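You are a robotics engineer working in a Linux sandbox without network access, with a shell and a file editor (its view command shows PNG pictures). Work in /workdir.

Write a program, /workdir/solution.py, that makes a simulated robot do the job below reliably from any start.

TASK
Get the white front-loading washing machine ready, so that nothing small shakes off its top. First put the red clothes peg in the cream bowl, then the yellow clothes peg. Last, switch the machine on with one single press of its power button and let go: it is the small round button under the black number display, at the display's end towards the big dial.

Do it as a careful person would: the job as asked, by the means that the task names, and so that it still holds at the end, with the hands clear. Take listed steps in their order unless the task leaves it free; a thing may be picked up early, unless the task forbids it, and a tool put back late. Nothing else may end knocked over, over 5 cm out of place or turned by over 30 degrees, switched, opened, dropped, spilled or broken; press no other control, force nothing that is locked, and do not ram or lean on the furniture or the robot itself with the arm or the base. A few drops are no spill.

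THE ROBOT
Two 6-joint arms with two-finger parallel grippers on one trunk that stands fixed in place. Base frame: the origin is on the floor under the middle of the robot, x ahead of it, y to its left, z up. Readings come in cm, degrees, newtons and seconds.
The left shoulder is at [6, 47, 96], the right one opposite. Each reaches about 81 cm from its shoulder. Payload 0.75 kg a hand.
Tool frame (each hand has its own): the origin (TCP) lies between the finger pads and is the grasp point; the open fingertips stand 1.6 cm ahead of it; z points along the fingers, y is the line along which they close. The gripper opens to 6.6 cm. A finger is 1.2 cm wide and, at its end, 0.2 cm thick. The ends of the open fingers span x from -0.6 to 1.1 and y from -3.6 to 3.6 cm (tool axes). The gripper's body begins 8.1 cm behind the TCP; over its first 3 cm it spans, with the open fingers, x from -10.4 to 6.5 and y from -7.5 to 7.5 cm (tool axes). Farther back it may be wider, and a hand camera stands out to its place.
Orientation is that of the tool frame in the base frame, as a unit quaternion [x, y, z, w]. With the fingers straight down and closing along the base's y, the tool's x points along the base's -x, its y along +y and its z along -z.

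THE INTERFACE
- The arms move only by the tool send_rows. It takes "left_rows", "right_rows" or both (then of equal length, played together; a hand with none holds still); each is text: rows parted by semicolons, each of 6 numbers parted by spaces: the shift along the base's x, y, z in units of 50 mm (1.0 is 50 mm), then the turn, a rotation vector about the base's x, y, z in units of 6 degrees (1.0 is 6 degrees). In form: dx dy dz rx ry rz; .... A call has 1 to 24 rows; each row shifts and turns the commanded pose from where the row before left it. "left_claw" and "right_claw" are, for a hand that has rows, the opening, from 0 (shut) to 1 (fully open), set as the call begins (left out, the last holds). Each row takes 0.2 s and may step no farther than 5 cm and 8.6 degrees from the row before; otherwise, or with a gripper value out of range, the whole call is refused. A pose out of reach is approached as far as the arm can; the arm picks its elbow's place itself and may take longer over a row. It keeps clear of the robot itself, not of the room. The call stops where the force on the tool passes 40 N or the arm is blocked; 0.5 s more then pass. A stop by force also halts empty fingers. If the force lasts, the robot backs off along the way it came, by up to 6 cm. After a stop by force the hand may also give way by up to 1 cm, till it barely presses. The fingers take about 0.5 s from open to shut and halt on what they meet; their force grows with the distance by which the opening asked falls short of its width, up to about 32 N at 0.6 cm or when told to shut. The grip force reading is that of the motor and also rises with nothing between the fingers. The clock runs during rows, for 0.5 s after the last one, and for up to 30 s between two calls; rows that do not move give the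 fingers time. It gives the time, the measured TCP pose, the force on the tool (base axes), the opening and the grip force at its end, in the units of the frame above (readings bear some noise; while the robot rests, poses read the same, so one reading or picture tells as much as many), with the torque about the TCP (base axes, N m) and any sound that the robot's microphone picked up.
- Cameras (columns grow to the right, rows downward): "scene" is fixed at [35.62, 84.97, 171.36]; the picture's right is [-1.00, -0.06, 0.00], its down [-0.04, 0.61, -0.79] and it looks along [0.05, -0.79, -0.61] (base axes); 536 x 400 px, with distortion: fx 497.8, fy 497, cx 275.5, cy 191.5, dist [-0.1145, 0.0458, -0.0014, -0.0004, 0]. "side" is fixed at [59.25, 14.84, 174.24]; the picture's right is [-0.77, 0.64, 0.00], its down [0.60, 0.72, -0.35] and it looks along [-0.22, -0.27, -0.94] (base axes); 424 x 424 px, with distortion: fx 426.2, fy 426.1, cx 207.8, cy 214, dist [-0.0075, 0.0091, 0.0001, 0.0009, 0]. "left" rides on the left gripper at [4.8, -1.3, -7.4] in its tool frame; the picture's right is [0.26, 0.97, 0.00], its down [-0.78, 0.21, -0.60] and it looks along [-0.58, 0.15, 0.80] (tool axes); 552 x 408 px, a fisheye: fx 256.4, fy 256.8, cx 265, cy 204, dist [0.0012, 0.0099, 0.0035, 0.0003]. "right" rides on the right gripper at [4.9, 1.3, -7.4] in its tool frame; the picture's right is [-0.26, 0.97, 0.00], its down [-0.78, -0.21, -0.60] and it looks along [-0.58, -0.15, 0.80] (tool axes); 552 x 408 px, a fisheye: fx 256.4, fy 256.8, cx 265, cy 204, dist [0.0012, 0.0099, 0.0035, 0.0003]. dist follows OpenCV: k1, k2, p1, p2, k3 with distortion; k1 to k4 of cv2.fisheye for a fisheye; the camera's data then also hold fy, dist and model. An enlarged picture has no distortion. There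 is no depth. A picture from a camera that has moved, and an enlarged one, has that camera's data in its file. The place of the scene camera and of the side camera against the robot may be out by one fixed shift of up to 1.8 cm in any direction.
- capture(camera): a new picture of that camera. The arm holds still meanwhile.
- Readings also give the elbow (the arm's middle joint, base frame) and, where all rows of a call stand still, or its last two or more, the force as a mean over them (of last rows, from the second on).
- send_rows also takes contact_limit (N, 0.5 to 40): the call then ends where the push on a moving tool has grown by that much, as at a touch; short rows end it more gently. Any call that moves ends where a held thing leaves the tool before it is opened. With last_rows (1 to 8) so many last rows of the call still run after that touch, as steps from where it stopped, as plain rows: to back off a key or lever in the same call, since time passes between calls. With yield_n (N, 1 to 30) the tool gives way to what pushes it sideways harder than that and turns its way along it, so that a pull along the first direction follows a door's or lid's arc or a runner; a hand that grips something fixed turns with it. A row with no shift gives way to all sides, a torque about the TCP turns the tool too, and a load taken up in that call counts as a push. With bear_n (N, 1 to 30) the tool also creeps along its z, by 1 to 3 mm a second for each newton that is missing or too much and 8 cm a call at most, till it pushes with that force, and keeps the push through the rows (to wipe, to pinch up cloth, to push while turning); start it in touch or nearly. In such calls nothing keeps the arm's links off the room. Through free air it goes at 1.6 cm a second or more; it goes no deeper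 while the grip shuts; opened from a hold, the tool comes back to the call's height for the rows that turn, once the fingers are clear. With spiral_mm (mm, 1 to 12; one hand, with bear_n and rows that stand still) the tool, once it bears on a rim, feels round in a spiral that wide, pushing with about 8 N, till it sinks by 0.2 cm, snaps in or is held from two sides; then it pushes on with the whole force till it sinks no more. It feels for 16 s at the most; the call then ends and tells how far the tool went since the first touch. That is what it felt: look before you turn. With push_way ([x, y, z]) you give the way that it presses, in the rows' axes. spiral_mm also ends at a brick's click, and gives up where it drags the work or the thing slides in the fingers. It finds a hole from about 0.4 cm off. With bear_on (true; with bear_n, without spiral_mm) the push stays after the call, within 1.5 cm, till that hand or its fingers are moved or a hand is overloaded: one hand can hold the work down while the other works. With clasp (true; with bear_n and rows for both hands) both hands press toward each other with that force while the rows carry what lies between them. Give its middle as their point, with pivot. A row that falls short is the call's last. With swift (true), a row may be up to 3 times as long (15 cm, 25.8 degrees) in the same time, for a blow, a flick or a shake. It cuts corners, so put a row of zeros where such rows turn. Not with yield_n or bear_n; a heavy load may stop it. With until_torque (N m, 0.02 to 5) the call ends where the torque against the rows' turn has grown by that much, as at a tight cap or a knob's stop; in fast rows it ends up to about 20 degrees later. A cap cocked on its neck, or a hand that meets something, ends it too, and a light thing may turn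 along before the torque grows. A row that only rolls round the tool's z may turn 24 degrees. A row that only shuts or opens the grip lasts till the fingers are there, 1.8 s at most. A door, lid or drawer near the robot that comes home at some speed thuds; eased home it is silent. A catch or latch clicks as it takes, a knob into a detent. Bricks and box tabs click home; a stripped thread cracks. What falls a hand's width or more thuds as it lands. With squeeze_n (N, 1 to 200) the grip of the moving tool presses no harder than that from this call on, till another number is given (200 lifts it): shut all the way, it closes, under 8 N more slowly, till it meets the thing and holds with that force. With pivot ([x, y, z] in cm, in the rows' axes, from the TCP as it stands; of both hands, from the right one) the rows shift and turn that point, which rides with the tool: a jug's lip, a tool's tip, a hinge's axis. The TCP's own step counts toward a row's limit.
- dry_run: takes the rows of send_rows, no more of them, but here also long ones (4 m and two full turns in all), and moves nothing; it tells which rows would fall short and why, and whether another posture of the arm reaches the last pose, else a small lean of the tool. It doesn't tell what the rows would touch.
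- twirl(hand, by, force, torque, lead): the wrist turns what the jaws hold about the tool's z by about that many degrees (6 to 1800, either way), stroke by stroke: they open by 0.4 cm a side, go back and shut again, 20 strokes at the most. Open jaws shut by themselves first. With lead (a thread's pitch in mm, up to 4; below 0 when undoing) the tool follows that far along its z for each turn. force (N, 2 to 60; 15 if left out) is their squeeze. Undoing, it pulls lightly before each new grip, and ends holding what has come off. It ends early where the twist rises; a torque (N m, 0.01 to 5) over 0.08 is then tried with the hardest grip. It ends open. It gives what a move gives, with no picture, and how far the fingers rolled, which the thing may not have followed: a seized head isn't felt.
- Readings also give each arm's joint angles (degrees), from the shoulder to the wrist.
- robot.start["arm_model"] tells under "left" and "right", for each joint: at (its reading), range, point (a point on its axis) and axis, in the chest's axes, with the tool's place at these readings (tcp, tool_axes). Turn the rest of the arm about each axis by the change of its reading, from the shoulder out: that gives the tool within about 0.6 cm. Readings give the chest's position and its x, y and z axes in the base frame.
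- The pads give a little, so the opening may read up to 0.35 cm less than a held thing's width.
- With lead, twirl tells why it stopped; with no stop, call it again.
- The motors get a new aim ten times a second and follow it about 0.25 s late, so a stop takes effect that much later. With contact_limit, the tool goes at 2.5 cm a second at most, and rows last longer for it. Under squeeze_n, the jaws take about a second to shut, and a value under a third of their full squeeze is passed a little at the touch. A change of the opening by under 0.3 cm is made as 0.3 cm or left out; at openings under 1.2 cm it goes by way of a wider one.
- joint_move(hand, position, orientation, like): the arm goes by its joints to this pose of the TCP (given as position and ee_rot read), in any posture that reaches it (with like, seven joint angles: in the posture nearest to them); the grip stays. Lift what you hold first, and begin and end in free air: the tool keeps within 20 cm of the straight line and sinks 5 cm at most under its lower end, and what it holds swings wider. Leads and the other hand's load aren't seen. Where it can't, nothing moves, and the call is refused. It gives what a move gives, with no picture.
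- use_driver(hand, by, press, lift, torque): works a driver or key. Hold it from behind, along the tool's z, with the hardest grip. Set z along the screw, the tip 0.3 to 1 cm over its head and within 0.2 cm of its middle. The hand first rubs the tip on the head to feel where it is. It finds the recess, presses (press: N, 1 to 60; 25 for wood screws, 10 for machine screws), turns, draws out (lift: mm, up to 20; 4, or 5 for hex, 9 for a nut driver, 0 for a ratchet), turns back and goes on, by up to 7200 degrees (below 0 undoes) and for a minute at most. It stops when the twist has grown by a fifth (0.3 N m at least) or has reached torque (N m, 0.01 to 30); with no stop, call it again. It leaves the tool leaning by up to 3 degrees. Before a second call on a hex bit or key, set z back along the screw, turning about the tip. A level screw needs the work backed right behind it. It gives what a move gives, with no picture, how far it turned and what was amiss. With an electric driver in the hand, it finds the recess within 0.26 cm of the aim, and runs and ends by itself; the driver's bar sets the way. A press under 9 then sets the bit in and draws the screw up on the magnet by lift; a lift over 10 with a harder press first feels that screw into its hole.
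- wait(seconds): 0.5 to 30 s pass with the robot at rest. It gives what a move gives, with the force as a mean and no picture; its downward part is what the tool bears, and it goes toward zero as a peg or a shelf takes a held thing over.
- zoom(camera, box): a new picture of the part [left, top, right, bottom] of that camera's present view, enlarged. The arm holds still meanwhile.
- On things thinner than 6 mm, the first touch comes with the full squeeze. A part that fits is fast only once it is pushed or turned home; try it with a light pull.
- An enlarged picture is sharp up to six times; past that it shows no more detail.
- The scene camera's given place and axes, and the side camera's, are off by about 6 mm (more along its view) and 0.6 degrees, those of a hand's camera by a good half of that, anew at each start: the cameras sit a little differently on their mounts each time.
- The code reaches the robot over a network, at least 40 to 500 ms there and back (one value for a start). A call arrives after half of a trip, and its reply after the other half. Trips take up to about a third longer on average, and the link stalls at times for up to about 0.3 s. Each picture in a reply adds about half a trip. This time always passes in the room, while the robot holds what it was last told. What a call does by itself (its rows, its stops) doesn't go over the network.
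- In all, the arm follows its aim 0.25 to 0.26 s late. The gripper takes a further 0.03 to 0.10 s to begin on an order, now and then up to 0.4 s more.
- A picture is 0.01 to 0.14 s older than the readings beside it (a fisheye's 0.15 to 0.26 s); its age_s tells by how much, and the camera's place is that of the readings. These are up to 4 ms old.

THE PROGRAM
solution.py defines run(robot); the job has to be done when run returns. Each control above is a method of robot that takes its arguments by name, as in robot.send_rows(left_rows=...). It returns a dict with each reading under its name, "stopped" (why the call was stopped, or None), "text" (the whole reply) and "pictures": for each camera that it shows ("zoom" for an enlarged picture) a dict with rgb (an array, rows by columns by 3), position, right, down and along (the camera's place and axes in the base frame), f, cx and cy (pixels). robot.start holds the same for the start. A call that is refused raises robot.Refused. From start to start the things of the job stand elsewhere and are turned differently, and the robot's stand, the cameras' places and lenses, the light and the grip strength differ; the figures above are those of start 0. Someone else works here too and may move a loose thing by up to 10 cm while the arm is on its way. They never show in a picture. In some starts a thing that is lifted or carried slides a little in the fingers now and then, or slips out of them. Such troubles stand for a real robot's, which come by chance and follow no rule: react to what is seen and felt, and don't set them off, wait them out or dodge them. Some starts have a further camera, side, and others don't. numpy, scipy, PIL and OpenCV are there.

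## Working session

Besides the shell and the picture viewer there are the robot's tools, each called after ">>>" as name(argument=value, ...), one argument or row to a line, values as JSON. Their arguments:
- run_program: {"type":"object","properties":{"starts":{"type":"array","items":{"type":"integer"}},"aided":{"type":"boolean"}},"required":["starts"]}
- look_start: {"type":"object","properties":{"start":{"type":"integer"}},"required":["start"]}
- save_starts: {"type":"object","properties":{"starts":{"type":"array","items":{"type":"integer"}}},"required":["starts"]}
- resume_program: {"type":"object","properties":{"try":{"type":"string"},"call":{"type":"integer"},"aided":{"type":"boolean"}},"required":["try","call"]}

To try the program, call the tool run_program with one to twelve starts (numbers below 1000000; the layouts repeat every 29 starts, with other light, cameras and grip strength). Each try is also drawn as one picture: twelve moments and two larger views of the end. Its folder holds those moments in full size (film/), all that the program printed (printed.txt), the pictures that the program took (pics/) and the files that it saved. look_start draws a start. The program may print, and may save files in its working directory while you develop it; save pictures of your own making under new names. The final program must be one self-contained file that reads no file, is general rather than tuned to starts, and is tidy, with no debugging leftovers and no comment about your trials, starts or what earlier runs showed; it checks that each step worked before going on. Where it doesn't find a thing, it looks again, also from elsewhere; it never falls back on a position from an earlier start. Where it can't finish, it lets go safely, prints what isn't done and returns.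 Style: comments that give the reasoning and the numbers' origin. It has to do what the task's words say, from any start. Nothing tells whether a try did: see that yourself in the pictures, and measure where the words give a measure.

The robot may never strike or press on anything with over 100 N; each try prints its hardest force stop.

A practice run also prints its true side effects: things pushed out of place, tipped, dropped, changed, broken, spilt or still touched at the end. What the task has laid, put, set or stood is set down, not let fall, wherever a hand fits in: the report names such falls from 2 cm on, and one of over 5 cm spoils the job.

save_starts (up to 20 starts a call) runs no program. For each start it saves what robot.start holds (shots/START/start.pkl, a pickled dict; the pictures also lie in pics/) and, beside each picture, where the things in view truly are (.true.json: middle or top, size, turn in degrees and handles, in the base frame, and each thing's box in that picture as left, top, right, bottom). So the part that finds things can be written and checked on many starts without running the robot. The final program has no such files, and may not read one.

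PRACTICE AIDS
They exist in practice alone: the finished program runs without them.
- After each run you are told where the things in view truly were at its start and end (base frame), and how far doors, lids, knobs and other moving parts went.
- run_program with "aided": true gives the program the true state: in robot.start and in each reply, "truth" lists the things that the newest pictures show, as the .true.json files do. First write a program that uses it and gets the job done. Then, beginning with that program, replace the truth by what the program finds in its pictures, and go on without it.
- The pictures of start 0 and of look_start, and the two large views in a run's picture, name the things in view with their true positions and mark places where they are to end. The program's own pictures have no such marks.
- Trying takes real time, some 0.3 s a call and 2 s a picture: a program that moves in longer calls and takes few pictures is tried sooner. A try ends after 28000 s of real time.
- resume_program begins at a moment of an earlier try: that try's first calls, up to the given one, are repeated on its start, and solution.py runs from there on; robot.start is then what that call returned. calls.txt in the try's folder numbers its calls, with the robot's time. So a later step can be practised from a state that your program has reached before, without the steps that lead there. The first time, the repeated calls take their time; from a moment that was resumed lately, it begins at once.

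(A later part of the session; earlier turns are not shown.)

>>> run_program(
  starts=[134,135,136,137,138,139,140,141,142,143,144,145],
)

```text
start 134: the program ran to its end; ended at 251 s after 147 calls; force stops 0; side effects: none; picture: runs/045_start134/film.png
truly, at the start (base frame, cm): clothes peg middle [56.1, -26.3, 85.5], turned -77.0 degrees; crumb bowl middle [76.7, -26.9, 88.2], turned -23.0 degrees; clothes peg middle [62.1, -16.8, 85.5], turned 145.0 degrees; washing machine power button middle [46.2, -8.0, 76.0], slid to -0.0 (shut 0.0, open 0.2); clothes peg jaw middle [56.9, -26.2, 85.5], turned to -0.0 degrees (shut 0.0, open 14.0); washing machine start button middle [38.8, -15.5, 76.0], slid to -0.0 (shut 0.0, open 0.2); right laundry drawer middle [57.9, -46.6, 129.6], slid to 0.0 (shut 0.0, open 21.8); clothes peg jaw middle [61.6, -17.4, 85.5], turned to -0.0 degrees (shut 0.0, open 14.0); washing machine program dial middle [56.6, 3.5, 77.6], turned to 0.0 degrees (shut 0.0, open 315.0)
truly, at the end (base frame, cm): clothes peg middle [79.5, -33.7, 85.9], turned 1.0 degrees; crumb bowl middle [79.5, -33.1, 88.2], turned -23.0 degrees; clothes peg middle [80.1, -34.7, 86.2], turned 19.0 degrees; washing machine power button middle [46.2, -8.0, 76.0], slid to -0.0 (shut 0.0, open 0.2); washing machine start button middle [38.8, -15.5, 76.0], slid to -0.0 (shut 0.0, open 0.2); right laundry drawer middle [57.9, -46.6, 129.6], slid to 0.0 (shut 0.0, open 21.8); washing machine program dial middle [56.6, 3.5, 77.6], turned to 0.0 degrees (shut 0.0, open 315.0); clothes peg jaw middle [79.7, -32.8, 85.9], turned to -0.0 degrees (shut 0.0, open 14.0); clothes peg jaw middle [80.4, -35.3, 86.7], turned to -0.0 degrees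 (shut 0.0, open 14.0)
truly, parts that move: washing machine power button slides from 0 (shut) to 2 (open) mm: -0 at the start, -0 to 1 on the way, -0 at the end; clothes peg jaw turns from 0 (shut) to 14 (open) degrees: -0 at the start, -0 to -0 on the way, -0 at the end; washing machine start button slides from 0 (shut) to 2 (open) mm: -0 at the start, -0 to -0 on the way, -0 at the end; right laundry drawer slides from 0 (shut) to 218 (open) mm: 0 at the start, 0 to 0 on the way, 0 at the end; clothes peg jaw turns from 0 (shut) to 14 (open) degrees: -0 at the start, -0 to -0 on the way, -0 at the end; washing machine program dial turns from 0 (shut) to 315 (open) degrees: 0 at the start, 0 to 0 on the way, 0 at the end; washing machine soap drawer slides from 0 (shut) to 200 (open) mm: 0 at the start, 0 to 0 on the way, 0 at the end; clothes peg jaw turns from 0 (shut) to 14 (open) degrees: -0 at the start, -0 to -0 on the way, -0 at the end
Both pegs are in the bowl, and the machine is on.

start 135: the program ran to its end; ended at 180 s after 108 calls; force stops 0; side effects: none; picture: runs/045_start135/film.png
truly, at the start (base frame, cm): clothes peg middle [45.0, -22.9, 85.5], turned 47.0 degrees; crumb bowl middle [62.3, -8.3, 88.2], turned 130.0 degrees; clothes peg middle [57.3, 4.5, 85.5], turned -121.0 degrees; washing machine power button middle [42.7, -4.5, 76.0], slid to -0.0 (shut 0.0, open 0.2); clothes peg jaw middle [44.5, -22.2, 85.5], turned to -0.0 degrees (shut 0.0, open 14.0); washing machine start button middle [35.3, -11.9, 76.0], slid to -0.0 (shut 0.0, open 0.2); clothes peg jaw middle [57.9, 3.9, 85.5], turned to -0.0 degrees (shut 0.0, open 14.0); right laundry drawer middle [54.4, -43.1, 129.6], slid to 0.0 (shut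 0.0, open 21.8); washing machine program dial middle [53.1, 7.0, 77.6], turned to 0.0 degrees (shut 0.0, open 315.0); washing powder box middle [67.5, 14.6, 97.5], turned -135.0 degrees
truly, at the end (base frame, cm): clothes peg middle [62.7, -8.9, 86.0], turned 33.0 degrees; crumb bowl middle [62.3, -8.3, 88.2], turned 130.0 degrees; clothes peg middle [62.1, -7.7, 86.9], turned -138.0 degrees; washing machine power button middle [42.7, -4.5, 76.0], slid to -0.0 (shut 0.0, open 0.2); washing machine start button middle [35.3, -11.9, 76.0], slid to -0.0 (shut 0.0, open 0.2); clothes peg jaw middle [62.5, -8.4, 86.9], turned to -0.0 degrees (shut 0.0, open 14.0); clothes peg jaw middle [62.4, -8.1, 85.9], turned to -0.0 degrees (shut 0.0, open 14.0); washing machine program dial middle [53.1, 7.0, 77.6], turned to 0.0 degrees (shut 0.0, open 315.0); right laundry drawer middle [54.4, -43.1, 129.6], slid to 0.0 (shut 0.0, open 21.8); washing powder box middle [67.5, 14.6, 97.5], turned -135.0 degrees
truly, parts that move: washing machine power button slides from 0 (shut) to 2 (open) mm: -0 at the start, -0 to 2 on the way, -0 at the end; clothes peg jaw turns from 0 (shut) to 14 (open) degrees: -0 at the start, -0 to -0 on the way, -0 at the end; washing machine start button slides from 0 (shut) to 2 (open) mm: -0 at the start, -0 to -0 on the way, -0 at the end; clothes peg jaw turns from 0 (shut) to 14 (open) degrees: -0 at the start, -0 to -0 on the way, -0 at the end; right laundry drawer slides from 0 (shut) to 218 (open) mm: 0 at the start, 0 to 0 on the way, 0 at the end; washing machine program dial turns from 0 (shut) to 315 (open) degrees: 0 at the start, 0 to 0 on the way, 0 at the end; washing machine soap drawer slides from 0 (shut) to 200 (open) mm: 0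 at the start, 0 to 0 on the way, 0 at the end; clothes peg jaw turns from 0 (shut) to 14 (open) degrees: -0 at the start, -0 to -0 on the way, -0 at the end
Both pegs are in the bowl, and the machine is on.

start 136: the program ran to its end; ended at 160 s after 109 calls; force stops 0; side effects: none; picture: runs/045_start136/film.png
truly, at the start (base frame, cm): clothes peg middle [52.1, -21.2, 85.5], turned -98.0 degrees; crumb bowl middle [67.4, -8.8, 88.2], turned 22.0 degrees; clothes peg middle [59.6, 2.8, 85.5], turned -139.0 degrees; washing machine power button middle [39.2, -1.0, 76.0], slid to -0.0 (shut 0.0, open 0.2); washing machine start button middle [31.7, -8.4, 76.0], slid to -0.0 (shut 0.0, open 0.2); clothes peg jaw middle [52.9, -21.5, 85.5], turned to -0.0 degrees (shut 0.0, open 14.0); washing machine program dial middle [49.5, 10.6, 77.6], turned to 0.0 degrees (shut 0.0, open 315.0); right laundry drawer middle [50.8, -39.5, 129.6], slid to 0.0 (shut 0.0, open 21.8); clothes peg jaw middle [60.0, 2.1, 85.5], turned to -0.0 degrees (shut 0.0, open 14.0)
truly, at the end (base frame, cm): clothes peg middle [67.1, -15.8, 85.9], turned -150.0 degrees; crumb bowl middle [67.1, -15.7, 88.2], turned 22.0 degrees; clothes peg middle [66.8, -15.0, 85.6], turned -147.0 degrees; washing machine power button middle [39.2, -1.0, 76.0], slid to -0.0 (shut 0.0, open 0.2); washing machine start button middle [31.7, -8.4, 76.0], slid to -0.0 (shut 0.0, open 0.2); washing machine program dial middle [49.5, 10.6, 77.6], turned to 0.0 degrees (shut 0.0, open 315.0); clothes peg jaw middle [66.7, -15.2, 86.4], turned to -0.0 degrees (shut 0.0, open 14.0); clothes peg jaw middle [67.4, -16.6, 85.9], turned to -0.0 degrees (shut 0.0, open 14.0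); right laundry drawer middle [50.8, -39.5, 129.6], slid to 0.0 (shut 0.0, open 21.8)
truly, parts that move: washing machine power button slides from 0 (shut) to 2 (open) mm: -0 at the start, -0 to 2 on the way, -0 at the end; washing machine start button slides from 0 (shut) to 2 (open) mm: -0 at the start, -0 to -0 on the way, -0 at the end; clothes peg jaw turns from 0 (shut) to 14 (open) degrees: -0 at the start, -0 to -0 on the way, -0 at the end; washing machine program dial turns from 0 (shut) to 315 (open) degrees: 0 at the start, 0 to 0 on the way, 0 at the end; right laundry drawer slides from 0 (shut) to 218 (open) mm: 0 at the start, 0 to 0 on the way, 0 at the end; clothes peg jaw turns from 0 (shut) to 14 (open) degrees: -0 at the start, -0 to -0 on the way, -0 at the end; washing machine soap drawer slides from 0 (shut) to 200 (open) mm: 0 at the start, 0 to 0 on the way, 0 at the end; clothes peg jaw turns from 0 (shut) to 14 (open) degrees: -0 at the start, -0 to -0 on the way, -0 at the end
Both pegs are in the bowl, and the machine is on.

start 137: the program ran to its end; ended at 188 s after 114 calls; force stops 0; side effects: none; picture: runs/045_start137/film.png
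truly, at the start (base frame, cm): clothes peg middle [52.1, -28.0, 85.5], turned 106.0 degrees; crumb bowl middle [64.0, -15.9, 88.2], turned 27.0 degrees; clothes peg middle [58.5, -3.4, 85.5], turned 6.0 degrees; washing machine power button middle [39.2, -1.0, 76.0], slid to -0.0 (shut 0.0, open 0.2); clothes peg jaw middle [51.2, -28.1, 85.5], turned to -0.0 degrees (shut 0.0, open 14.0); washing machine start button middle [31.7, -8.4, 76.0], slid to -0.0 (shut 0.0, open 0.2); right laundry drawer middle [50.8, -39.5, 129.6], slid to 0.0 (shut 0.0, open 21.8); washing machine program dial middle [49.5, 10.6, 77.6], turned to 0.0 degrees (shut 0.0, open 315.0); washing powder box middle [65.3, 8.7, 97.5], turned -135.0 degrees; clothes peg jaw middle [58.5, -2.6, 85.5], turned to -0.0 degrees (shut 0.0, open 14.0)
truly, at the end (base frame, cm): clothes peg middle [59.6, -19.3, 86.0], turned -152.0 degrees; crumb bowl middle [59.7, -19.5, 88.2], turned 25.0 degrees; clothes peg middle [60.7, -20.3, 86.8], turned 28.0 degrees; washing machine power button middle [39.2, -1.0, 76.0], slid to -0.0 (shut 0.0, open 0.2); clothes peg jaw middle [59.9, -20.1, 85.9], turned to -0.0 degrees (shut 0.0, open 14.0); clothes peg jaw middle [60.5, -19.6, 87.0], turned to -0.0 degrees (shut 0.0, open 14.0); washing machine start button middle [31.7, -8.4, 76.0], slid to -0.0 (shut 0.0, open 0.2); washing machine program dial middle [49.5, 10.6, 77.6], turned to 0.0 degrees (shut 0.0, open 315.0); right laundry drawer middle [50.8, -39.5, 129.6], slid to 0.0 (shut 0.0, open 21.8); washing powder box middle [65.3, 8.7, 97.5], turned -135.0 degrees
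truly, parts that move: washing machine power button slides from 0 (shut) to 2 (open) mm: -0 at the start, -0 to 2 on the way, -0 at the end; clothes peg jaw turns from 0 (shut) to 14 (open) degrees: -0 at the start, -0 to -0 on the way, -0 at the end; washing machine start button slides from 0 (shut) to 2 (open) mm: -0 at the start, -0 to -0 on the way, -0 at the end; right laundry drawer slides from 0 (shut) to 218 (open) mm: 0 at the start, 0 to 0 on the way, 0 at the end; washing machine program dial turns from 0 (shut) to 315 (open) degrees: 0 at the start, 0 to 0 on the way, 0 at the end; clothes peg jaw turns from 0 (shut) to 14 (open) degrees: -0 at the start, -0 to -0 on the way, -0 at the end; washing machine soap drawer slides from 0 (shut) to 200 (open) mm: 0 at the start, 0 to 0 on the way, 0 at the end; clothes peg jaw turns from 0 (shut) to 14 (open) degrees: -0 at the start, -0 to -0 on the way, -0 at the end
Both pegs are in the bowl, and the machine is on.

start 138: the program ran to its end; ended at 183 s after 107 calls; force stops 0; side effects: clothes peg was let fall 3 cm into its place; picture: runs/045_start138/film.png
truly, at the start (base frame, cm): clothes peg middle [53.0, -17.4, 85.5], turned 41.0 degrees; crumb bowl middle [69.7, -9.0, 88.2], turned -70.0 degrees; clothes peg middle [58.6, 2.4, 85.5], turned -26.0 degrees; washing machine start button middle [31.7, -8.4, 76.0], slid to -0.0 (shut 0.0, open 0.2); clothes peg jaw middle [52.6, -16.7, 85.5], turned to -0.0 degrees (shut 0.0, open 14.0); washing machine program dial middle [49.5, 10.6, 77.6], turned to 0.0 degrees (shut 0.0, open 315.0); right laundry drawer middle [50.8, -39.5, 129.6], slid to 0.0 (shut 0.0, open 21.8); clothes peg jaw middle [59.1, 3.1, 85.5],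 turned to -0.0 degrees (shut 0.0, open 14.0)
truly, at the end (base frame, cm): clothes peg middle [69.8, -9.1, 85.9], turned 34.0 degrees; crumb bowl middle [69.7, -9.0, 88.2], turned -70.0 degrees; clothes peg middle [70.3, -10.2, 85.8], turned 28.0 degrees; washing machine power button middle [39.2, -1.0, 76.0], slid to -0.0 (shut 0.0, open 0.2); washing machine start button middle [31.7, -8.4, 76.0], slid to -0.0 (shut 0.0, open 0.2); washing machine program dial middle [49.5, 10.6, 77.6], turned to 0.0 degrees (shut 0.0, open 315.0); right laundry drawer middle [50.8, -39.5, 129.6], slid to 0.0 (shut 0.0, open 21.8); clothes peg jaw middle [70.3, -9.8, 86.6], turned to -0.0 degrees (shut 0.0, open 14.0); clothes peg jaw middle [69.5, -8.4, 85.9], turned to -0.0 degrees (shut 0.0, open 14.0)
truly, parts that move: washing machine start button slides from 0 (shut) to 2 (open) mm: -0 at the start, -0 to -0 on the way, -0 at the end; clothes peg jaw turns from 0 (shut) to 14 (open) degrees: -0 at the start, -0 to -0 on the way, -0 at the end; washing machine program dial turns from 0 (shut) to 315 (open) degrees: 0 at the start, 0 to 0 on the way, 0 at the end; right laundry drawer slides from 0 (shut) to 218 (open) mm: 0 at the start, 0 to 0 on the way, 0 at the end; clothes peg jaw turns from 0 (shut) to 14 (open) degrees: -0 at the start, -0 to -0 on the way, -0 at the end; washing machine soap drawer slides from 0 (shut) to 200 (open) mm: 0 at the start, 0 to 0 on the way, 0 at the end; clothes peg jaw turns from 0 (shut) to 14 (open) degrees: -0 at the start, -0 to -0 on the way, -0 at the end; clothes peg jaw turns from 0 (shut) to 14 (open) degrees: -0 at the start, -0 to -0 on the way, -0 at the end
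Both pegs are in the bowl, and the machine is on.

start 139: the program ran to its end; ended at 211 s after 110 calls; force stops 0; side effects: none; picture: runs/045_start139/film.png
truly, at the start (base frame, cm): clothes peg middle [48.8, -26.8, 85.5], turned 166.0 degrees; crumb bowl middle [73.3, -25.3, 88.2], turned -100.0 degrees; clothes peg middle [58.6, -10.2, 85.5], turned 39.0 degrees; right laundry drawer middle [50.8, -39.5, 129.6], slid to 0.0 (shut 0.0, open 21.8); clothes peg jaw middle [48.4, -27.6, 85.5], turned to -0.0 degrees (shut 0.0, open 14.0); washing machine start button middle [31.7, -8.4, 76.0], slid to -0.0 (shut 0.0, open 0.2); washing machine program dial middle [49.5, 10.6, 77.6], turned to 0.0 degrees (shut 0.0, open 315.0); clothes peg jaw middle [58.2, -9.5, 85.5], turned to -0.0 degrees (shut 0.0, open 14.0)
truly, at the end (base frame, cm): clothes peg middle [73.0, -25.1, 86.0], turned -157.0 degrees; crumb bowl middle [73.3, -25.3, 88.2], turned -100.0 degrees; clothes peg middle [73.3, -26.2, 86.9], turned 16.0 degrees; washing machine power button middle [39.2, -1.0, 76.0], slid to -0.0 (shut 0.0, open 0.2); washing machine start button middle [31.7, -8.4, 76.0], slid to -0.0 (shut 0.0, open 0.2); washing machine program dial middle [49.5, 10.6, 77.6], turned to 0.0 degrees (shut 0.0, open 315.0); right laundry drawer middle [50.8, -39.5, 129.6], slid to 0.0 (shut 0.0, open 21.8); clothes peg jaw middle [73.2, -25.4, 87.0], turned to -0.0 degrees (shut 0.0, open 14.0); clothes peg jaw middle [73.2, -26.0, 85.9], turned to -0.0 degrees (shut 0.0, open 14.0)
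truly, parts that move: right laundry drawer slides from 0 (shut) to 218 (open) mm: 0 at the start, 0 to 0 on the way, 0 at the end; clothes peg jaw turns from 0 (shut) to 14 (open) degrees: -0 at the start, -0 to -0 on the way, -0 at the end; washing machine start button slides from 0 (shut) to 2 (open) mm: -0 at the start, -0 to -0 on the way, -0 at the end; washing machine program dial turns from 0 (shut) to 315 (open) degrees: 0 at the start, 0 to 0 on the way, 0 at the end; clothes peg jaw turns from 0 (shut) to 14 (open) degrees: -0 at the start, -0 to -0 on the way, -0 at the end; washing machine power button slides from 0 (shut) to 2 (open) mm: -0 at the start, -0 to 1.2 on the way, -0 at the end; clothes peg jaw turns from 0 (shut) to 14 (open) degrees: 2.2 at the start, 2.2 to 2.2 on the way, 2.2 at the end; clothes peg jaw turns from 0 (shut) to 14 (open) degrees: 2.7 at the start, 2.7 to 2.7 on the way, 2.7 at the end
Both pegs are in the bowl, and the machine is on.

start 140: the program ran to its end; ended at 160 s after 108 calls; force stops 0; side effects: none; picture: runs/045_start140/film.png
truly, at the start (base frame, cm): clothes peg middle [52.9, -27.0, 85.5], turned 13.0 degrees; crumb bowl middle [76.0, -20.0, 88.2], turned -155.0 degrees; clothes peg middle [60.7, -10.9, 85.5], turned -1.0 degrees; clothes peg jaw middle [52.9, -26.1, 85.5], turned to -0.0 degrees (shut 0.0, open 14.0); washing machine start button middle [35.3, -11.9, 76.0], slid to -0.0 (shut 0.0, open 0.2); right laundry drawer middle [54.4, -43.1, 129.6], slid to 0.0 (shut 0.0, open 21.8); clothes peg jaw middle [60.9, -10.1, 85.5], turned to -0.0 degrees (shut 0.0, open 14.0); washing machine program dial middle [53.1, 7.0, 77.6], turned to 0.0 degrees (shut 0.0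, open 315.0)
truly, at the end (base frame, cm): clothes peg middle [76.3, -20.1, 85.9], turned 28.0 degrees; crumb bowl middle [76.0, -20.0, 88.2], turned -155.0 degrees; clothes peg middle [76.3, -21.9, 86.2], turned 11.0 degrees; washing machine power button middle [42.7, -4.5, 76.0], slid to -0.0 (shut 0.0, open 0.2); washing machine start button middle [35.3, -11.9, 76.0], slid to -0.0 (shut 0.0, open 0.2); washing machine program dial middle [53.1, 7.0, 77.6], turned to 0.0 degrees (shut 0.0, open 315.0); right laundry drawer middle [54.4, -43.1, 129.6], slid to 0.0 (shut 0.0, open 21.8); clothes peg jaw middle [76.3, -21.2, 86.7], turned to -0.0 degrees (shut 0.0, open 14.0); clothes peg jaw middle [76.0, -19.3, 85.9], turned to -0.0 degrees (shut 0.0, open 14.0)
truly, parts that move: clothes peg jaw turns from 0 (shut) to 14 (open) degrees: -0 at the start, -0 to -0 on the way, -0 at the end; washing machine start button slides from 0 (shut) to 2 (open) mm: -0 at the start, -0 to -0 on the way, -0 at the end; right laundry drawer slides from 0 (shut) to 218 (open) mm: 0 at the start, 0 to 0 on the way, 0 at the end; clothes peg jaw turns from 0 (shut) to 14 (open) degrees: -0 at the start, -0 to -0 on the way, -0 at the end; washing machine program dial turns from 0 (shut) to 315 (open) degrees: 0 at the start, 0 to 0 on the way, 0 at the end; washing machine power button slides from 0 (shut) to 2 (open) mm: -0 at the start, -0 to 1 on the way, -0 at the end; washing machine soap drawer slides from 0 (shut) to 200 (open) mm: 0 at the start, 0 to 0 on the way, 0 at the end; clothes peg jaw turns from 0 (shut) to 14 (open) degrees: -0 at the start, -0 to -0 on the way, -0 at the end
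Both pegs are in the bowl, and the machine is on.

start 141: the program ran to its end; ended at 205 s after 116 calls; force stops 0; side effects: none; picture: runs/045_start141/film.png
truly, at the start (base frame, cm): clothes peg middle [46.9, -10.2, 85.5], turned 46.0 degrees; crumb bowl middle [64.0, -2.7, 88.2], turned -16.0 degrees; clothes peg middle [52.3, 8.0, 85.5], turned 169.0 degrees; clothes peg jaw middle [46.4, -9.6, 85.5], turned to -0.0 degrees (shut 0.0, open 14.0); washing machine start button middle [35.3, -4.9, 76.0], slid to -0.0 (shut 0.0, open 0.2); clothes peg jaw middle [52.0, 7.2, 85.5], turned to -0.0 degrees (shut 0.0, open 14.0); washing machine program dial middle [53.1, 14.1, 77.6], turned to 0.0 degrees (shut 0.0, open 315.0); right laundry drawer middle [54.4, -36.0, 129.6], slid to 0.0 (shut 0.0, open 21.8); washing powder box middle [67.6, 21.5, 97.5], turned -135.0 degrees
truly, at the end (base frame, cm): clothes peg middle [59.0, -5.3, 85.9], turned 41.0 degrees; crumb bowl middle [58.6, -4.6, 88.2], turned -14.0 degrees; clothes peg middle [58.1, -3.8, 85.6], turned -143.0 degrees; washing machine power button middle [42.7, 2.6, 76.0], slid to -0.0 (shut 0.0, open 0.2); washing machine start button middle [35.3, -4.9, 76.0], slid to -0.0 (shut 0.0, open 0.2); clothes peg jaw middle [58.0, -4.0, 86.4], turned to -0.0 degrees (shut 0.0, open 14.0); clothes peg jaw middle [58.6, -4.6, 85.9], turned to -0.0 degrees (shut 0.0, open 14.0); right laundry drawer middle [54.4, -36.0, 129.6], slid to 0.0 (shut 0.0, open 21.8); washing machine program dial middle [53.1, 14.1, 77.6], turned to 0.0 degrees (shut 0.0, open 315.0); washing powder box middle [67.6, 21.5, 97.5], turned -135.0 degrees
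truly, parts that move: clothes peg jaw turns from 0 (shut) to 14 (open) degrees: -0 at the start, -0 to -0 on the way, -0 at the end; washing machine start button slides from 0 (shut) to 2 (open) mm: -0 at the start, -0 to -0 on the way, -0 at the end; clothes peg jaw turns from 0 (shut) to 14 (open) degrees: -0 at the start, -0 to -0 on the way, -0 at the end; washing machine program dial turns from 0 (shut) to 315 (open) degrees: 0 at the start, 0 to 0 on the way, 0 at the end; right laundry drawer slides from 0 (shut) to 218 (open) mm: 0 at the start, 0 to 0 on the way, 0 at the end; washing machine soap drawer slides from 0 (shut) to 200 (open) mm: 0 at the start, 0 to 0 on the way, 0 at the end; clothes peg jaw turns from 0 (shut) to 14 (open) degrees: -0 at the start, -0 to -0 on the way, -0 at the end; clothes peg jaw turns from 0 (shut) to 14 (open) degrees: -0 at the start, -0 to -0 on the way, -0 at the end
Both pegs are in the bowl, and the machine is on.

start 142: the program ran to its end; ended at 158 s after 109 calls; force stops 0; side effects: none; picture: runs/045_start142/film.png
truly, at the start (base frame, cm): clothes peg middle [47.5, -24.0, 85.5], turned 150.0 degrees; crumb bowl middle [72.1, -22.1, 88.2], turned -111.0 degrees; clothes peg middle [59.2, -4.1, 85.5], turned 176.0 degrees; washing machine power button middle [39.2, -1.0, 76.0], slid to -0.0 (shut 0.0, open 0.2); clothes peg jaw middle [47.0, -24.6, 85.5], turned to -0.0 degrees (shut 0.0, open 14.0); washing machine start button middle [31.7, -8.4, 76.0], slid to -0.0 (shut 0.0, open 0.2); right laundry drawer middle [50.8, -39.5, 129.6], slid to 0.0 (shut 0.0, open 21.8); washing machine program dial middle [49.5, 10.6, 77.6], turned to 0.0 degrees (shut 0.0, open 315.0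); clothes peg jaw middle [59.0, -4.9, 85.5], turned to -0.0 degrees (shut 0.0, open 14.0)
truly, at the end (base frame, cm): clothes peg middle [63.1, -23.6, 85.9], turned -158.0 degrees; crumb bowl middle [63.1, -23.7, 88.2], turned -111.0 degrees; clothes peg middle [63.4, -23.5, 86.9], turned -154.0 degrees; washing machine power button middle [39.2, -1.0, 76.0], slid to -0.0 (shut 0.0, open 0.2); clothes peg jaw middle [63.6, -24.3, 86.9], turned to -0.0 degrees (shut 0.0, open 14.0); clothes peg jaw middle [63.3, -24.4, 85.9], turned to -0.0 degrees (shut 0.0, open 14.0); washing machine start button middle [31.7, -8.4, 76.0], slid to -0.0 (shut 0.0, open 0.2); washing machine program dial middle [49.5, 10.6, 77.6], turned to 0.0 degrees (shut 0.0, open 315.0); right laundry drawer middle [50.8, -39.5, 129.6], slid to 0.0 (shut 0.0, open 21.8)
truly, parts that move: washing machine power button slides from 0 (shut) to 2 (open) mm: -0 at the start, -0 to 1.8 on the way, -0 at the end; clothes peg jaw turns from 0 (shut) to 14 (open) degrees: -0 at the start, -0 to -0 on the way, -0 at the end; washing machine start button slides from 0 (shut) to 2 (open) mm: -0 at the start, -0 to -0 on the way, -0 at the end; right laundry drawer slides from 0 (shut) to 218 (open) mm: 0 at the start, 0 to 0 on the way, 0 at the end; washing machine program dial turns from 0 (shut) to 315 (open) degrees: 0 at the start, 0 to 0 on the way, 0 at the end; clothes peg jaw turns from 0 (shut) to 14 (open) degrees: -0 at the start, -0 to -0 on the way, -0 at the end; clothes peg jaw turns from 0 (shut) to 14 (open) degrees: 0.1 at the start, 0.1 to 0.1 on the way, 0.1 at the end; clothes peg jaw turns from 0 (shut) to 14 (open) degrees: 0.8 at the start, 0.8 to 0.8 on the way, 0.8 at the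 end
Both pegs are in the bowl, and the machine is on.

start 143: the program ran to its end; ended at 159 s after 105 calls; force stops 0; side effects: none; picture: runs/045_start143/film.png
truly, at the start (base frame, cm): clothes peg middle [48.1, -29.4, 85.5], turned 15.0 degrees; crumb bowl middle [67.7, -19.6, 88.2], turned 102.0 degrees; clothes peg middle [52.2, -14.9, 85.5], turned -175.0 degrees; washing machine power button middle [39.2, -8.0, 76.0], slid to -0.0 (shut 0.0, open 0.2); clothes peg jaw middle [48.0, -28.6, 85.5], turned to -0.0 degrees (shut 0.0, open 14.0); right laundry drawer middle [50.8, -46.6, 129.6], slid to 0.0 (shut 0.0, open 21.8); clothes peg jaw middle [52.2, -15.7, 85.5], turned to -0.0 degrees (shut 0.0, open 14.0); washing machine start button middle [31.7, -15.5, 76.0], slid to -0.0 (shut 0.0, open 0.2); washing machine program dial middle [49.5, 3.5, 77.6], turned to 0.0 degrees (shut 0.0, open 315.0); washing powder box middle [67.2, 3.5, 97.5], turned -135.0 degrees
truly, at the end (base frame, cm): clothes peg middle [67.8, -20.0, 85.9], turned 23.0 degrees; crumb bowl middle [67.7, -19.6, 88.2], turned 102.0 degrees; clothes peg middle [67.8, -19.1, 86.9], turned -156.0 degrees; washing machine power button middle [39.2, -8.0, 76.0], slid to -0.0 (shut 0.0, open 0.2); washing machine start button middle [31.7, -15.5, 76.0], slid to -0.0 (shut 0.0, open 0.2); clothes peg jaw middle [68.0, -19.9, 87.0], turned to -0.0 degrees (shut 0.0, open 14.0); clothes peg jaw middle [67.6, -19.2, 85.9], turned to -0.0 degrees (shut 0.0, open 14.0); washing machine program dial middle [49.5, 3.5, 77.6], turned to 0.0 degrees (shut 0.0, open 315.0); right laundry drawer middle [50.8, -46.6, 129.6], slid to 0.0 (shut 0.0, open 21.8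); washing powder box middle [67.2, 3.5, 97.5], turned -135.0 degrees
truly, parts that move: washing machine power button slides from 0 (shut) to 2 (open) mm: -0 at the start, -0 to 1.1 on the way, -0 at the end; clothes peg jaw turns from 0 (shut) to 14 (open) degrees: -0 at the start, -0 to -0 on the way, -0 at the end; right laundry drawer slides from 0 (shut) to 218 (open) mm: 0 at the start, 0 to 0 on the way, 0 at the end; clothes peg jaw turns from 0 (shut) to 14 (open) degrees: -0 at the start, -0 to -0 on the way, -0 at the end; washing machine start button slides from 0 (shut) to 2 (open) mm: -0 at the start, -0 to -0 on the way, -0 at the end; washing machine program dial turns from 0 (shut) to 315 (open) degrees: 0 at the start, 0 to 0 on the way, 0 at the end; washing machine soap drawer slides from 0 (shut) to 200 (open) mm: 0 at the start, 0 to 0 on the way, 0 at the end; clothes peg jaw turns from 0 (shut) to 14 (open) degrees: -0 at the start, -0 to -0 on the way, -0 at the end
Both pegs are in the bowl, and the machine is on.

start 144: the program ran to its end; ended at 199 s after 109 calls; force stops 0; side effects: none; picture: runs/045_start144/film.png
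truly, at the start (base frame, cm): clothes peg middle [39.2, -16.7, 85.5], turned 62.0 degrees; crumb bowl middle [56.8, -9.1, 88.2], turned -57.0 degrees; clothes peg middle [43.0, -6.0, 85.5], turned -150.0 degrees; washing machine power button middle [39.2, -1.0, 76.0], slid to -0.0 (shut 0.0, open 0.2); clothes peg jaw middle [38.6, -16.2, 85.5], turned to -0.0 degrees (shut 0.0, open 14.0); clothes peg jaw middle [43.3, -6.8, 85.5], turned to -0.0 degrees (shut 0.0, open 14.0); washing machine start button middle [31.7, -8.4, 76.0], slid to -0.0 (shut 0.0, open 0.2); washing machine program dial middle [49.5, 10.6, 77.6], turned to 0.0 degrees (shut 0.0, open 315.0); washing powder box middle [64.0, 18.0, 97.5], turned -135.0 degrees; right laundry drawer middle [50.8, -39.5, 129.6], slid to 0.0 (shut 0.0, open 21.8)
truly, at the end (base frame, cm): clothes peg middle [57.3, -9.8, 85.9], turned 36.0 degrees; crumb bowl middle [56.8, -9.1, 88.2], turned -57.0 degrees; clothes peg middle [56.3, -8.4, 85.6], turned -147.0 degrees; washing machine power button middle [39.2, -1.0, 76.0], slid to -0.0 (shut 0.0, open 0.2); clothes peg jaw middle [56.2, -8.6, 86.4], turned to -0.0 degrees (shut 0.0, open 14.0); clothes peg jaw middle [56.9, -9.1, 85.9], turned to -0.0 degrees (shut 0.0, open 14.0); washing machine start button middle [31.7, -8.4, 76.0], slid to -0.0 (shut 0.0, open 0.2); washing machine program dial middle [49.5, 10.6, 77.6], turned to 0.0 degrees (shut 0.0, open 315.0); right laundry drawer middle [50.8, -39.5, 129.6], slid to 0.0 (shut 0.0, open 21.8); washing powder box middle [64.0, 18.0, 97.5], turned -135.0 degrees
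truly, parts that move: washing machine power button slides from 0 (shut) to 2 (open) mm: -0 at the start, -0 to 2 on the way, -0 at the end; clothes peg jaw turns from 0 (shut) to 14 (open) degrees: -0 at the start, -0 to -0 on the way, -0 at the end; clothes peg jaw turns from 0 (shut) to 14 (open) degrees: -0 at the start, -0 to -0 on the way, -0 at the end; washing machine start button slides from 0 (shut) to 2 (open) mm: -0 at the start, -0 to -0 on the way, -0 at the end; washing machine program dial turns from 0 (shut) to 315 (open) degrees: 0 at the start, 0 to 0 on the way, 0 at the end; right laundry drawer slides from 0 (shut) to 218 (open) mm: 0 at the start, 0 to 0 on the way, 0 at the end; washing machine soap drawer slides from 0 (shut) to 200 (open) mm: 0 at the start, 0 to 0 on the way, 0 at the end; clothes peg jaw turns from 0 (shut) to 14 (open) degrees: -0 at the start, -0 to -0 on the way, -0 at the end
Both pegs are in the bowl, and the machine is on.

start 145: the program ran to its end; ended at 164 s after 111 calls; force stops 0; side effects: none; picture: runs/045_start145/film.png
truly, at the start (base frame, cm): clothes peg middle [51.2, -25.0, 85.5], turned 23.0 degrees; crumb bowl middle [66.3, -9.3, 88.2], turned 51.0 degrees; clothes peg middle [51.8, -5.5, 85.5], turned 17.0 degrees; washing machine power button middle [42.7, -4.5, 76.0], slid to -0.0 (shut 0.0, open 0.2); clothes peg jaw middle [51.0, -24.2, 85.5], turned to -0.0 degrees (shut 0.0, open 14.0); clothes peg jaw middle [51.6, -4.7, 85.5], turned to -0.0 degrees (shut 0.0, open 14.0); washing machine start button middle [35.3, -11.9, 76.0], slid to -0.0 (shut 0.0, open 0.2); right laundry drawer middle [54.4, -43.1, 129.6], slid to 0.0 (shut 0.0, open 21.8); washing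 machine program dial middle [53.1, 7.0, 77.6], turned to 0.0 degrees (shut 0.0, open 315.0); washing powder box middle [69.1, 12.9, 97.5], turned -135.0 degrees
truly, at the end (base frame, cm): clothes peg middle [66.6, -10.1, 85.9], turned 31.0 degrees; crumb bowl middle [66.3, -9.3, 88.2], turned 51.0 degrees; clothes peg middle [65.7, -7.7, 86.8], turned 25.0 degrees; washing machine power button middle [42.7, -4.5, 76.0], slid to -0.0 (shut 0.0, open 0.2); washing machine start button middle [35.3, -11.9, 76.0], slid to -0.0 (shut 0.0, open 0.2); clothes peg jaw middle [66.3, -9.4, 85.9], turned to -0.0 degrees (shut 0.0, open 14.0); washing machine program dial middle [53.1, 7.0, 77.6], turned to 0.0 degrees (shut 0.0, open 315.0); clothes peg jaw middle [66.0, -8.0, 86.0], turned to -0.0 degrees (shut 0.0, open 14.0); right laundry drawer middle [54.4, -43.1, 129.6], slid to 0.0 (shut 0.0, open 21.8)
truly, parts that move: washing machine power button slides from 0 (shut) to 2 (open) mm: -0 at the start, -0 to 1.4 on the way, -0 at the end; clothes peg jaw turns from 0 (shut) to 14 (open) degrees: -0 at the start, -0 to -0 on the way, -0 at the end; clothes peg jaw turns from 0 (shut) to 14 (open) degrees: -0 at the start, -0 to -0 on the way, -0 at the end; washing machine start button slides from 0 (shut) to 2 (open) mm: -0 at the start, -0 to -0 on the way, -0 at the end; right laundry drawer slides from 0 (shut) to 218 (open) mm: 0 at the start, 0 to 0 on the way, 0 at the end; washing machine program dial turns from 0 (shut) to 315 (open) degrees: 0 at the start, 0 to 0 on the way, 0 at the end; washing machine soap drawer slides from 0 (shut) to 200 (open) mm: 0 at the start, 0 to 0 on the way, 0 at the end; clothes peg jaw turns from 0 (shut) to 14 (open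) degrees: -0 at the start, -0 to -0 on the way, -0 at the end
Both pegs are in the bowl, and the machine is on.
```

```bash
cd /workdir && cat /tmp/ends.py; python3 /tmp/ends.py 045; for d in runs/045_*; do echo $d; cat $d/printed.txt | head -5; done; ls runs/045_start138; head -5 runs/045_start138/calls.txt
```

```text
import sys,glob
from PIL import Image,ImageDraw
runs=sorted(glob.glob(f'/workdir/runs/{sys.argv[1]}_*'))
w,h=200,150
m=Image.new('RGB',(6*w,h*((len(runs)+2)//3)))
for i,r in enumerate(runs):
    a=Image.open(sorted(glob.glob(r+'/pics/*_right.png'))[-1]).crop((100,0,452,264)).rotate(180).resize((w,h))
    b=Image.open(sorted(glob.glob(r+'/pics/*_zoom.png'))[-1]).rotate(180).resize((w,h))
    ImageDraw.Draw(a).text((3,3),r.split('start')[-1],fill=(0,255,255))
    m.paste(a,((i%3)*2*w,(i//3)*h));m.paste(b,((i%3)*2*w+w,(i//3)*h))
m.save('/tmp/a.png')
runs/045_start134
Both pegs are in the bowl, and the machine is on.
runs/045_start135
Both pegs are in the bowl, and the machine is on.
runs/045_start136
Both pegs are in the bowl, and the machine is on.
runs/045_start137
Both pegs are in the bowl, and the machine is on.
runs/045_start138
Both pegs are in the bowl, and the machine is on.
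runs/045_start139
Both pegs are in the bowl, and the machine is on.
runs/045_start140
Both pegs are in the bowl, and the machine is on.
runs/045_start141
Both pegs are in the bowl, and the machine is on.
runs/045_start142
Both pegs are in the bowl, and the machine is on.
runs/045_start143
Both pegs are in the bowl, and the machine is on.
runs/045_start144
Both pegs are in the bowl, and the machine is on.
runs/045_start145
Both pegs are in the bowl, and the machine is on.
calls.txt
film
film.png
pics
printed.txt
solution.py
1 3.8 s send_rows
2 7.4 s send_rows
3 7.7 s capture
4 8.2 s zoom
5 8.7 s zoom
```

View /tmp/a.png

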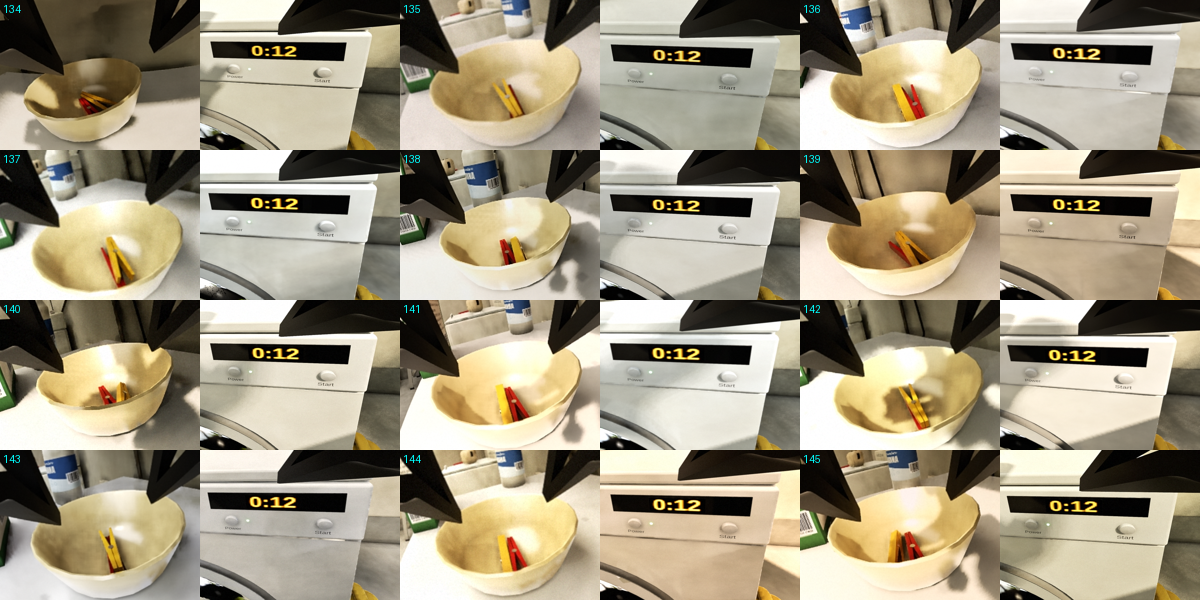

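View /workdir/runs/045_start138/film.png

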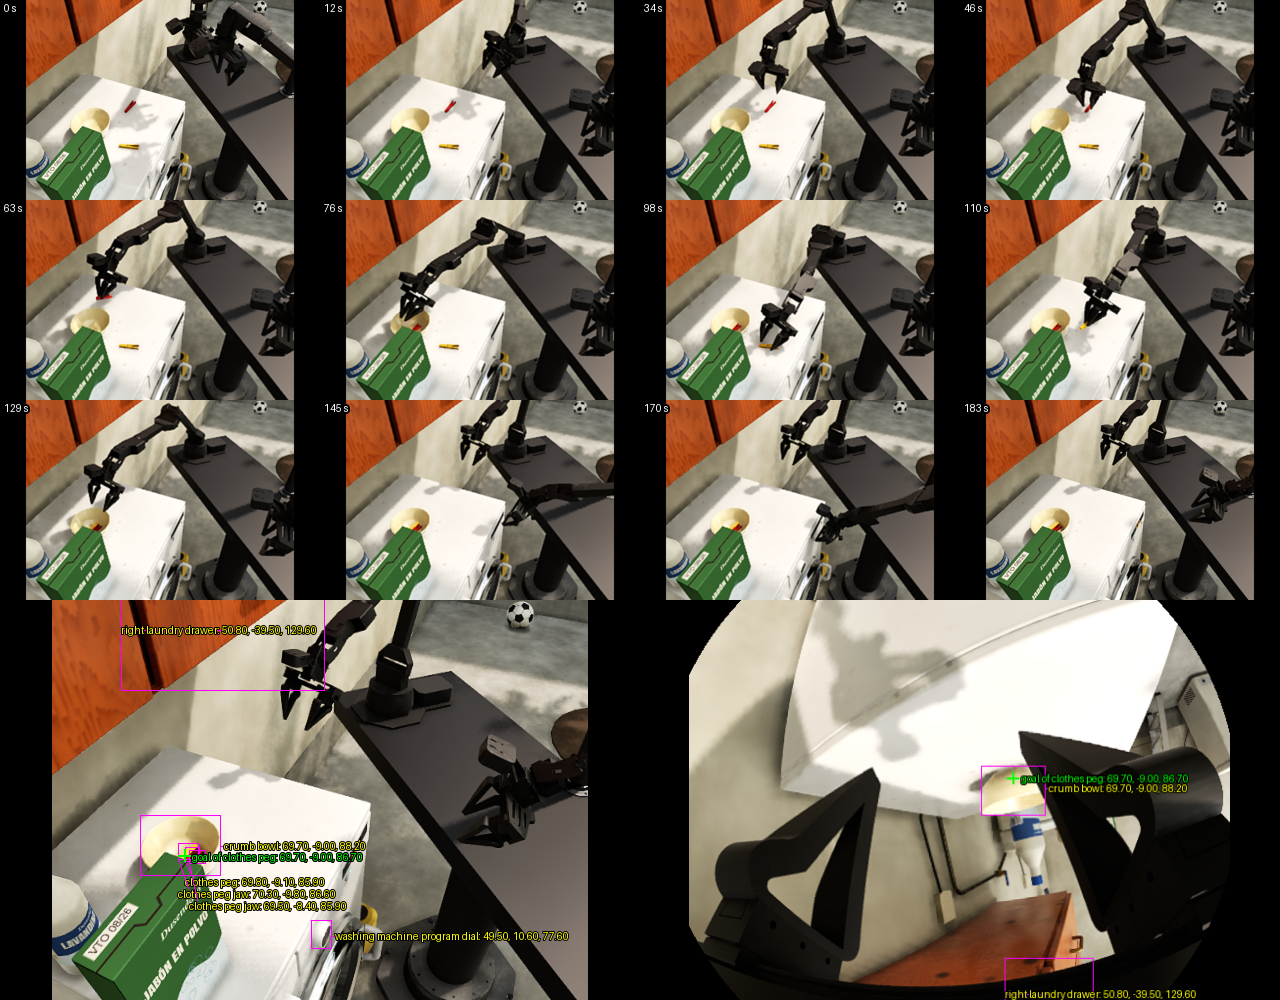

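```bash
cd /workdir && cmp solution.py runs/045_start138/solution.py && echo same
```

```text
same
```

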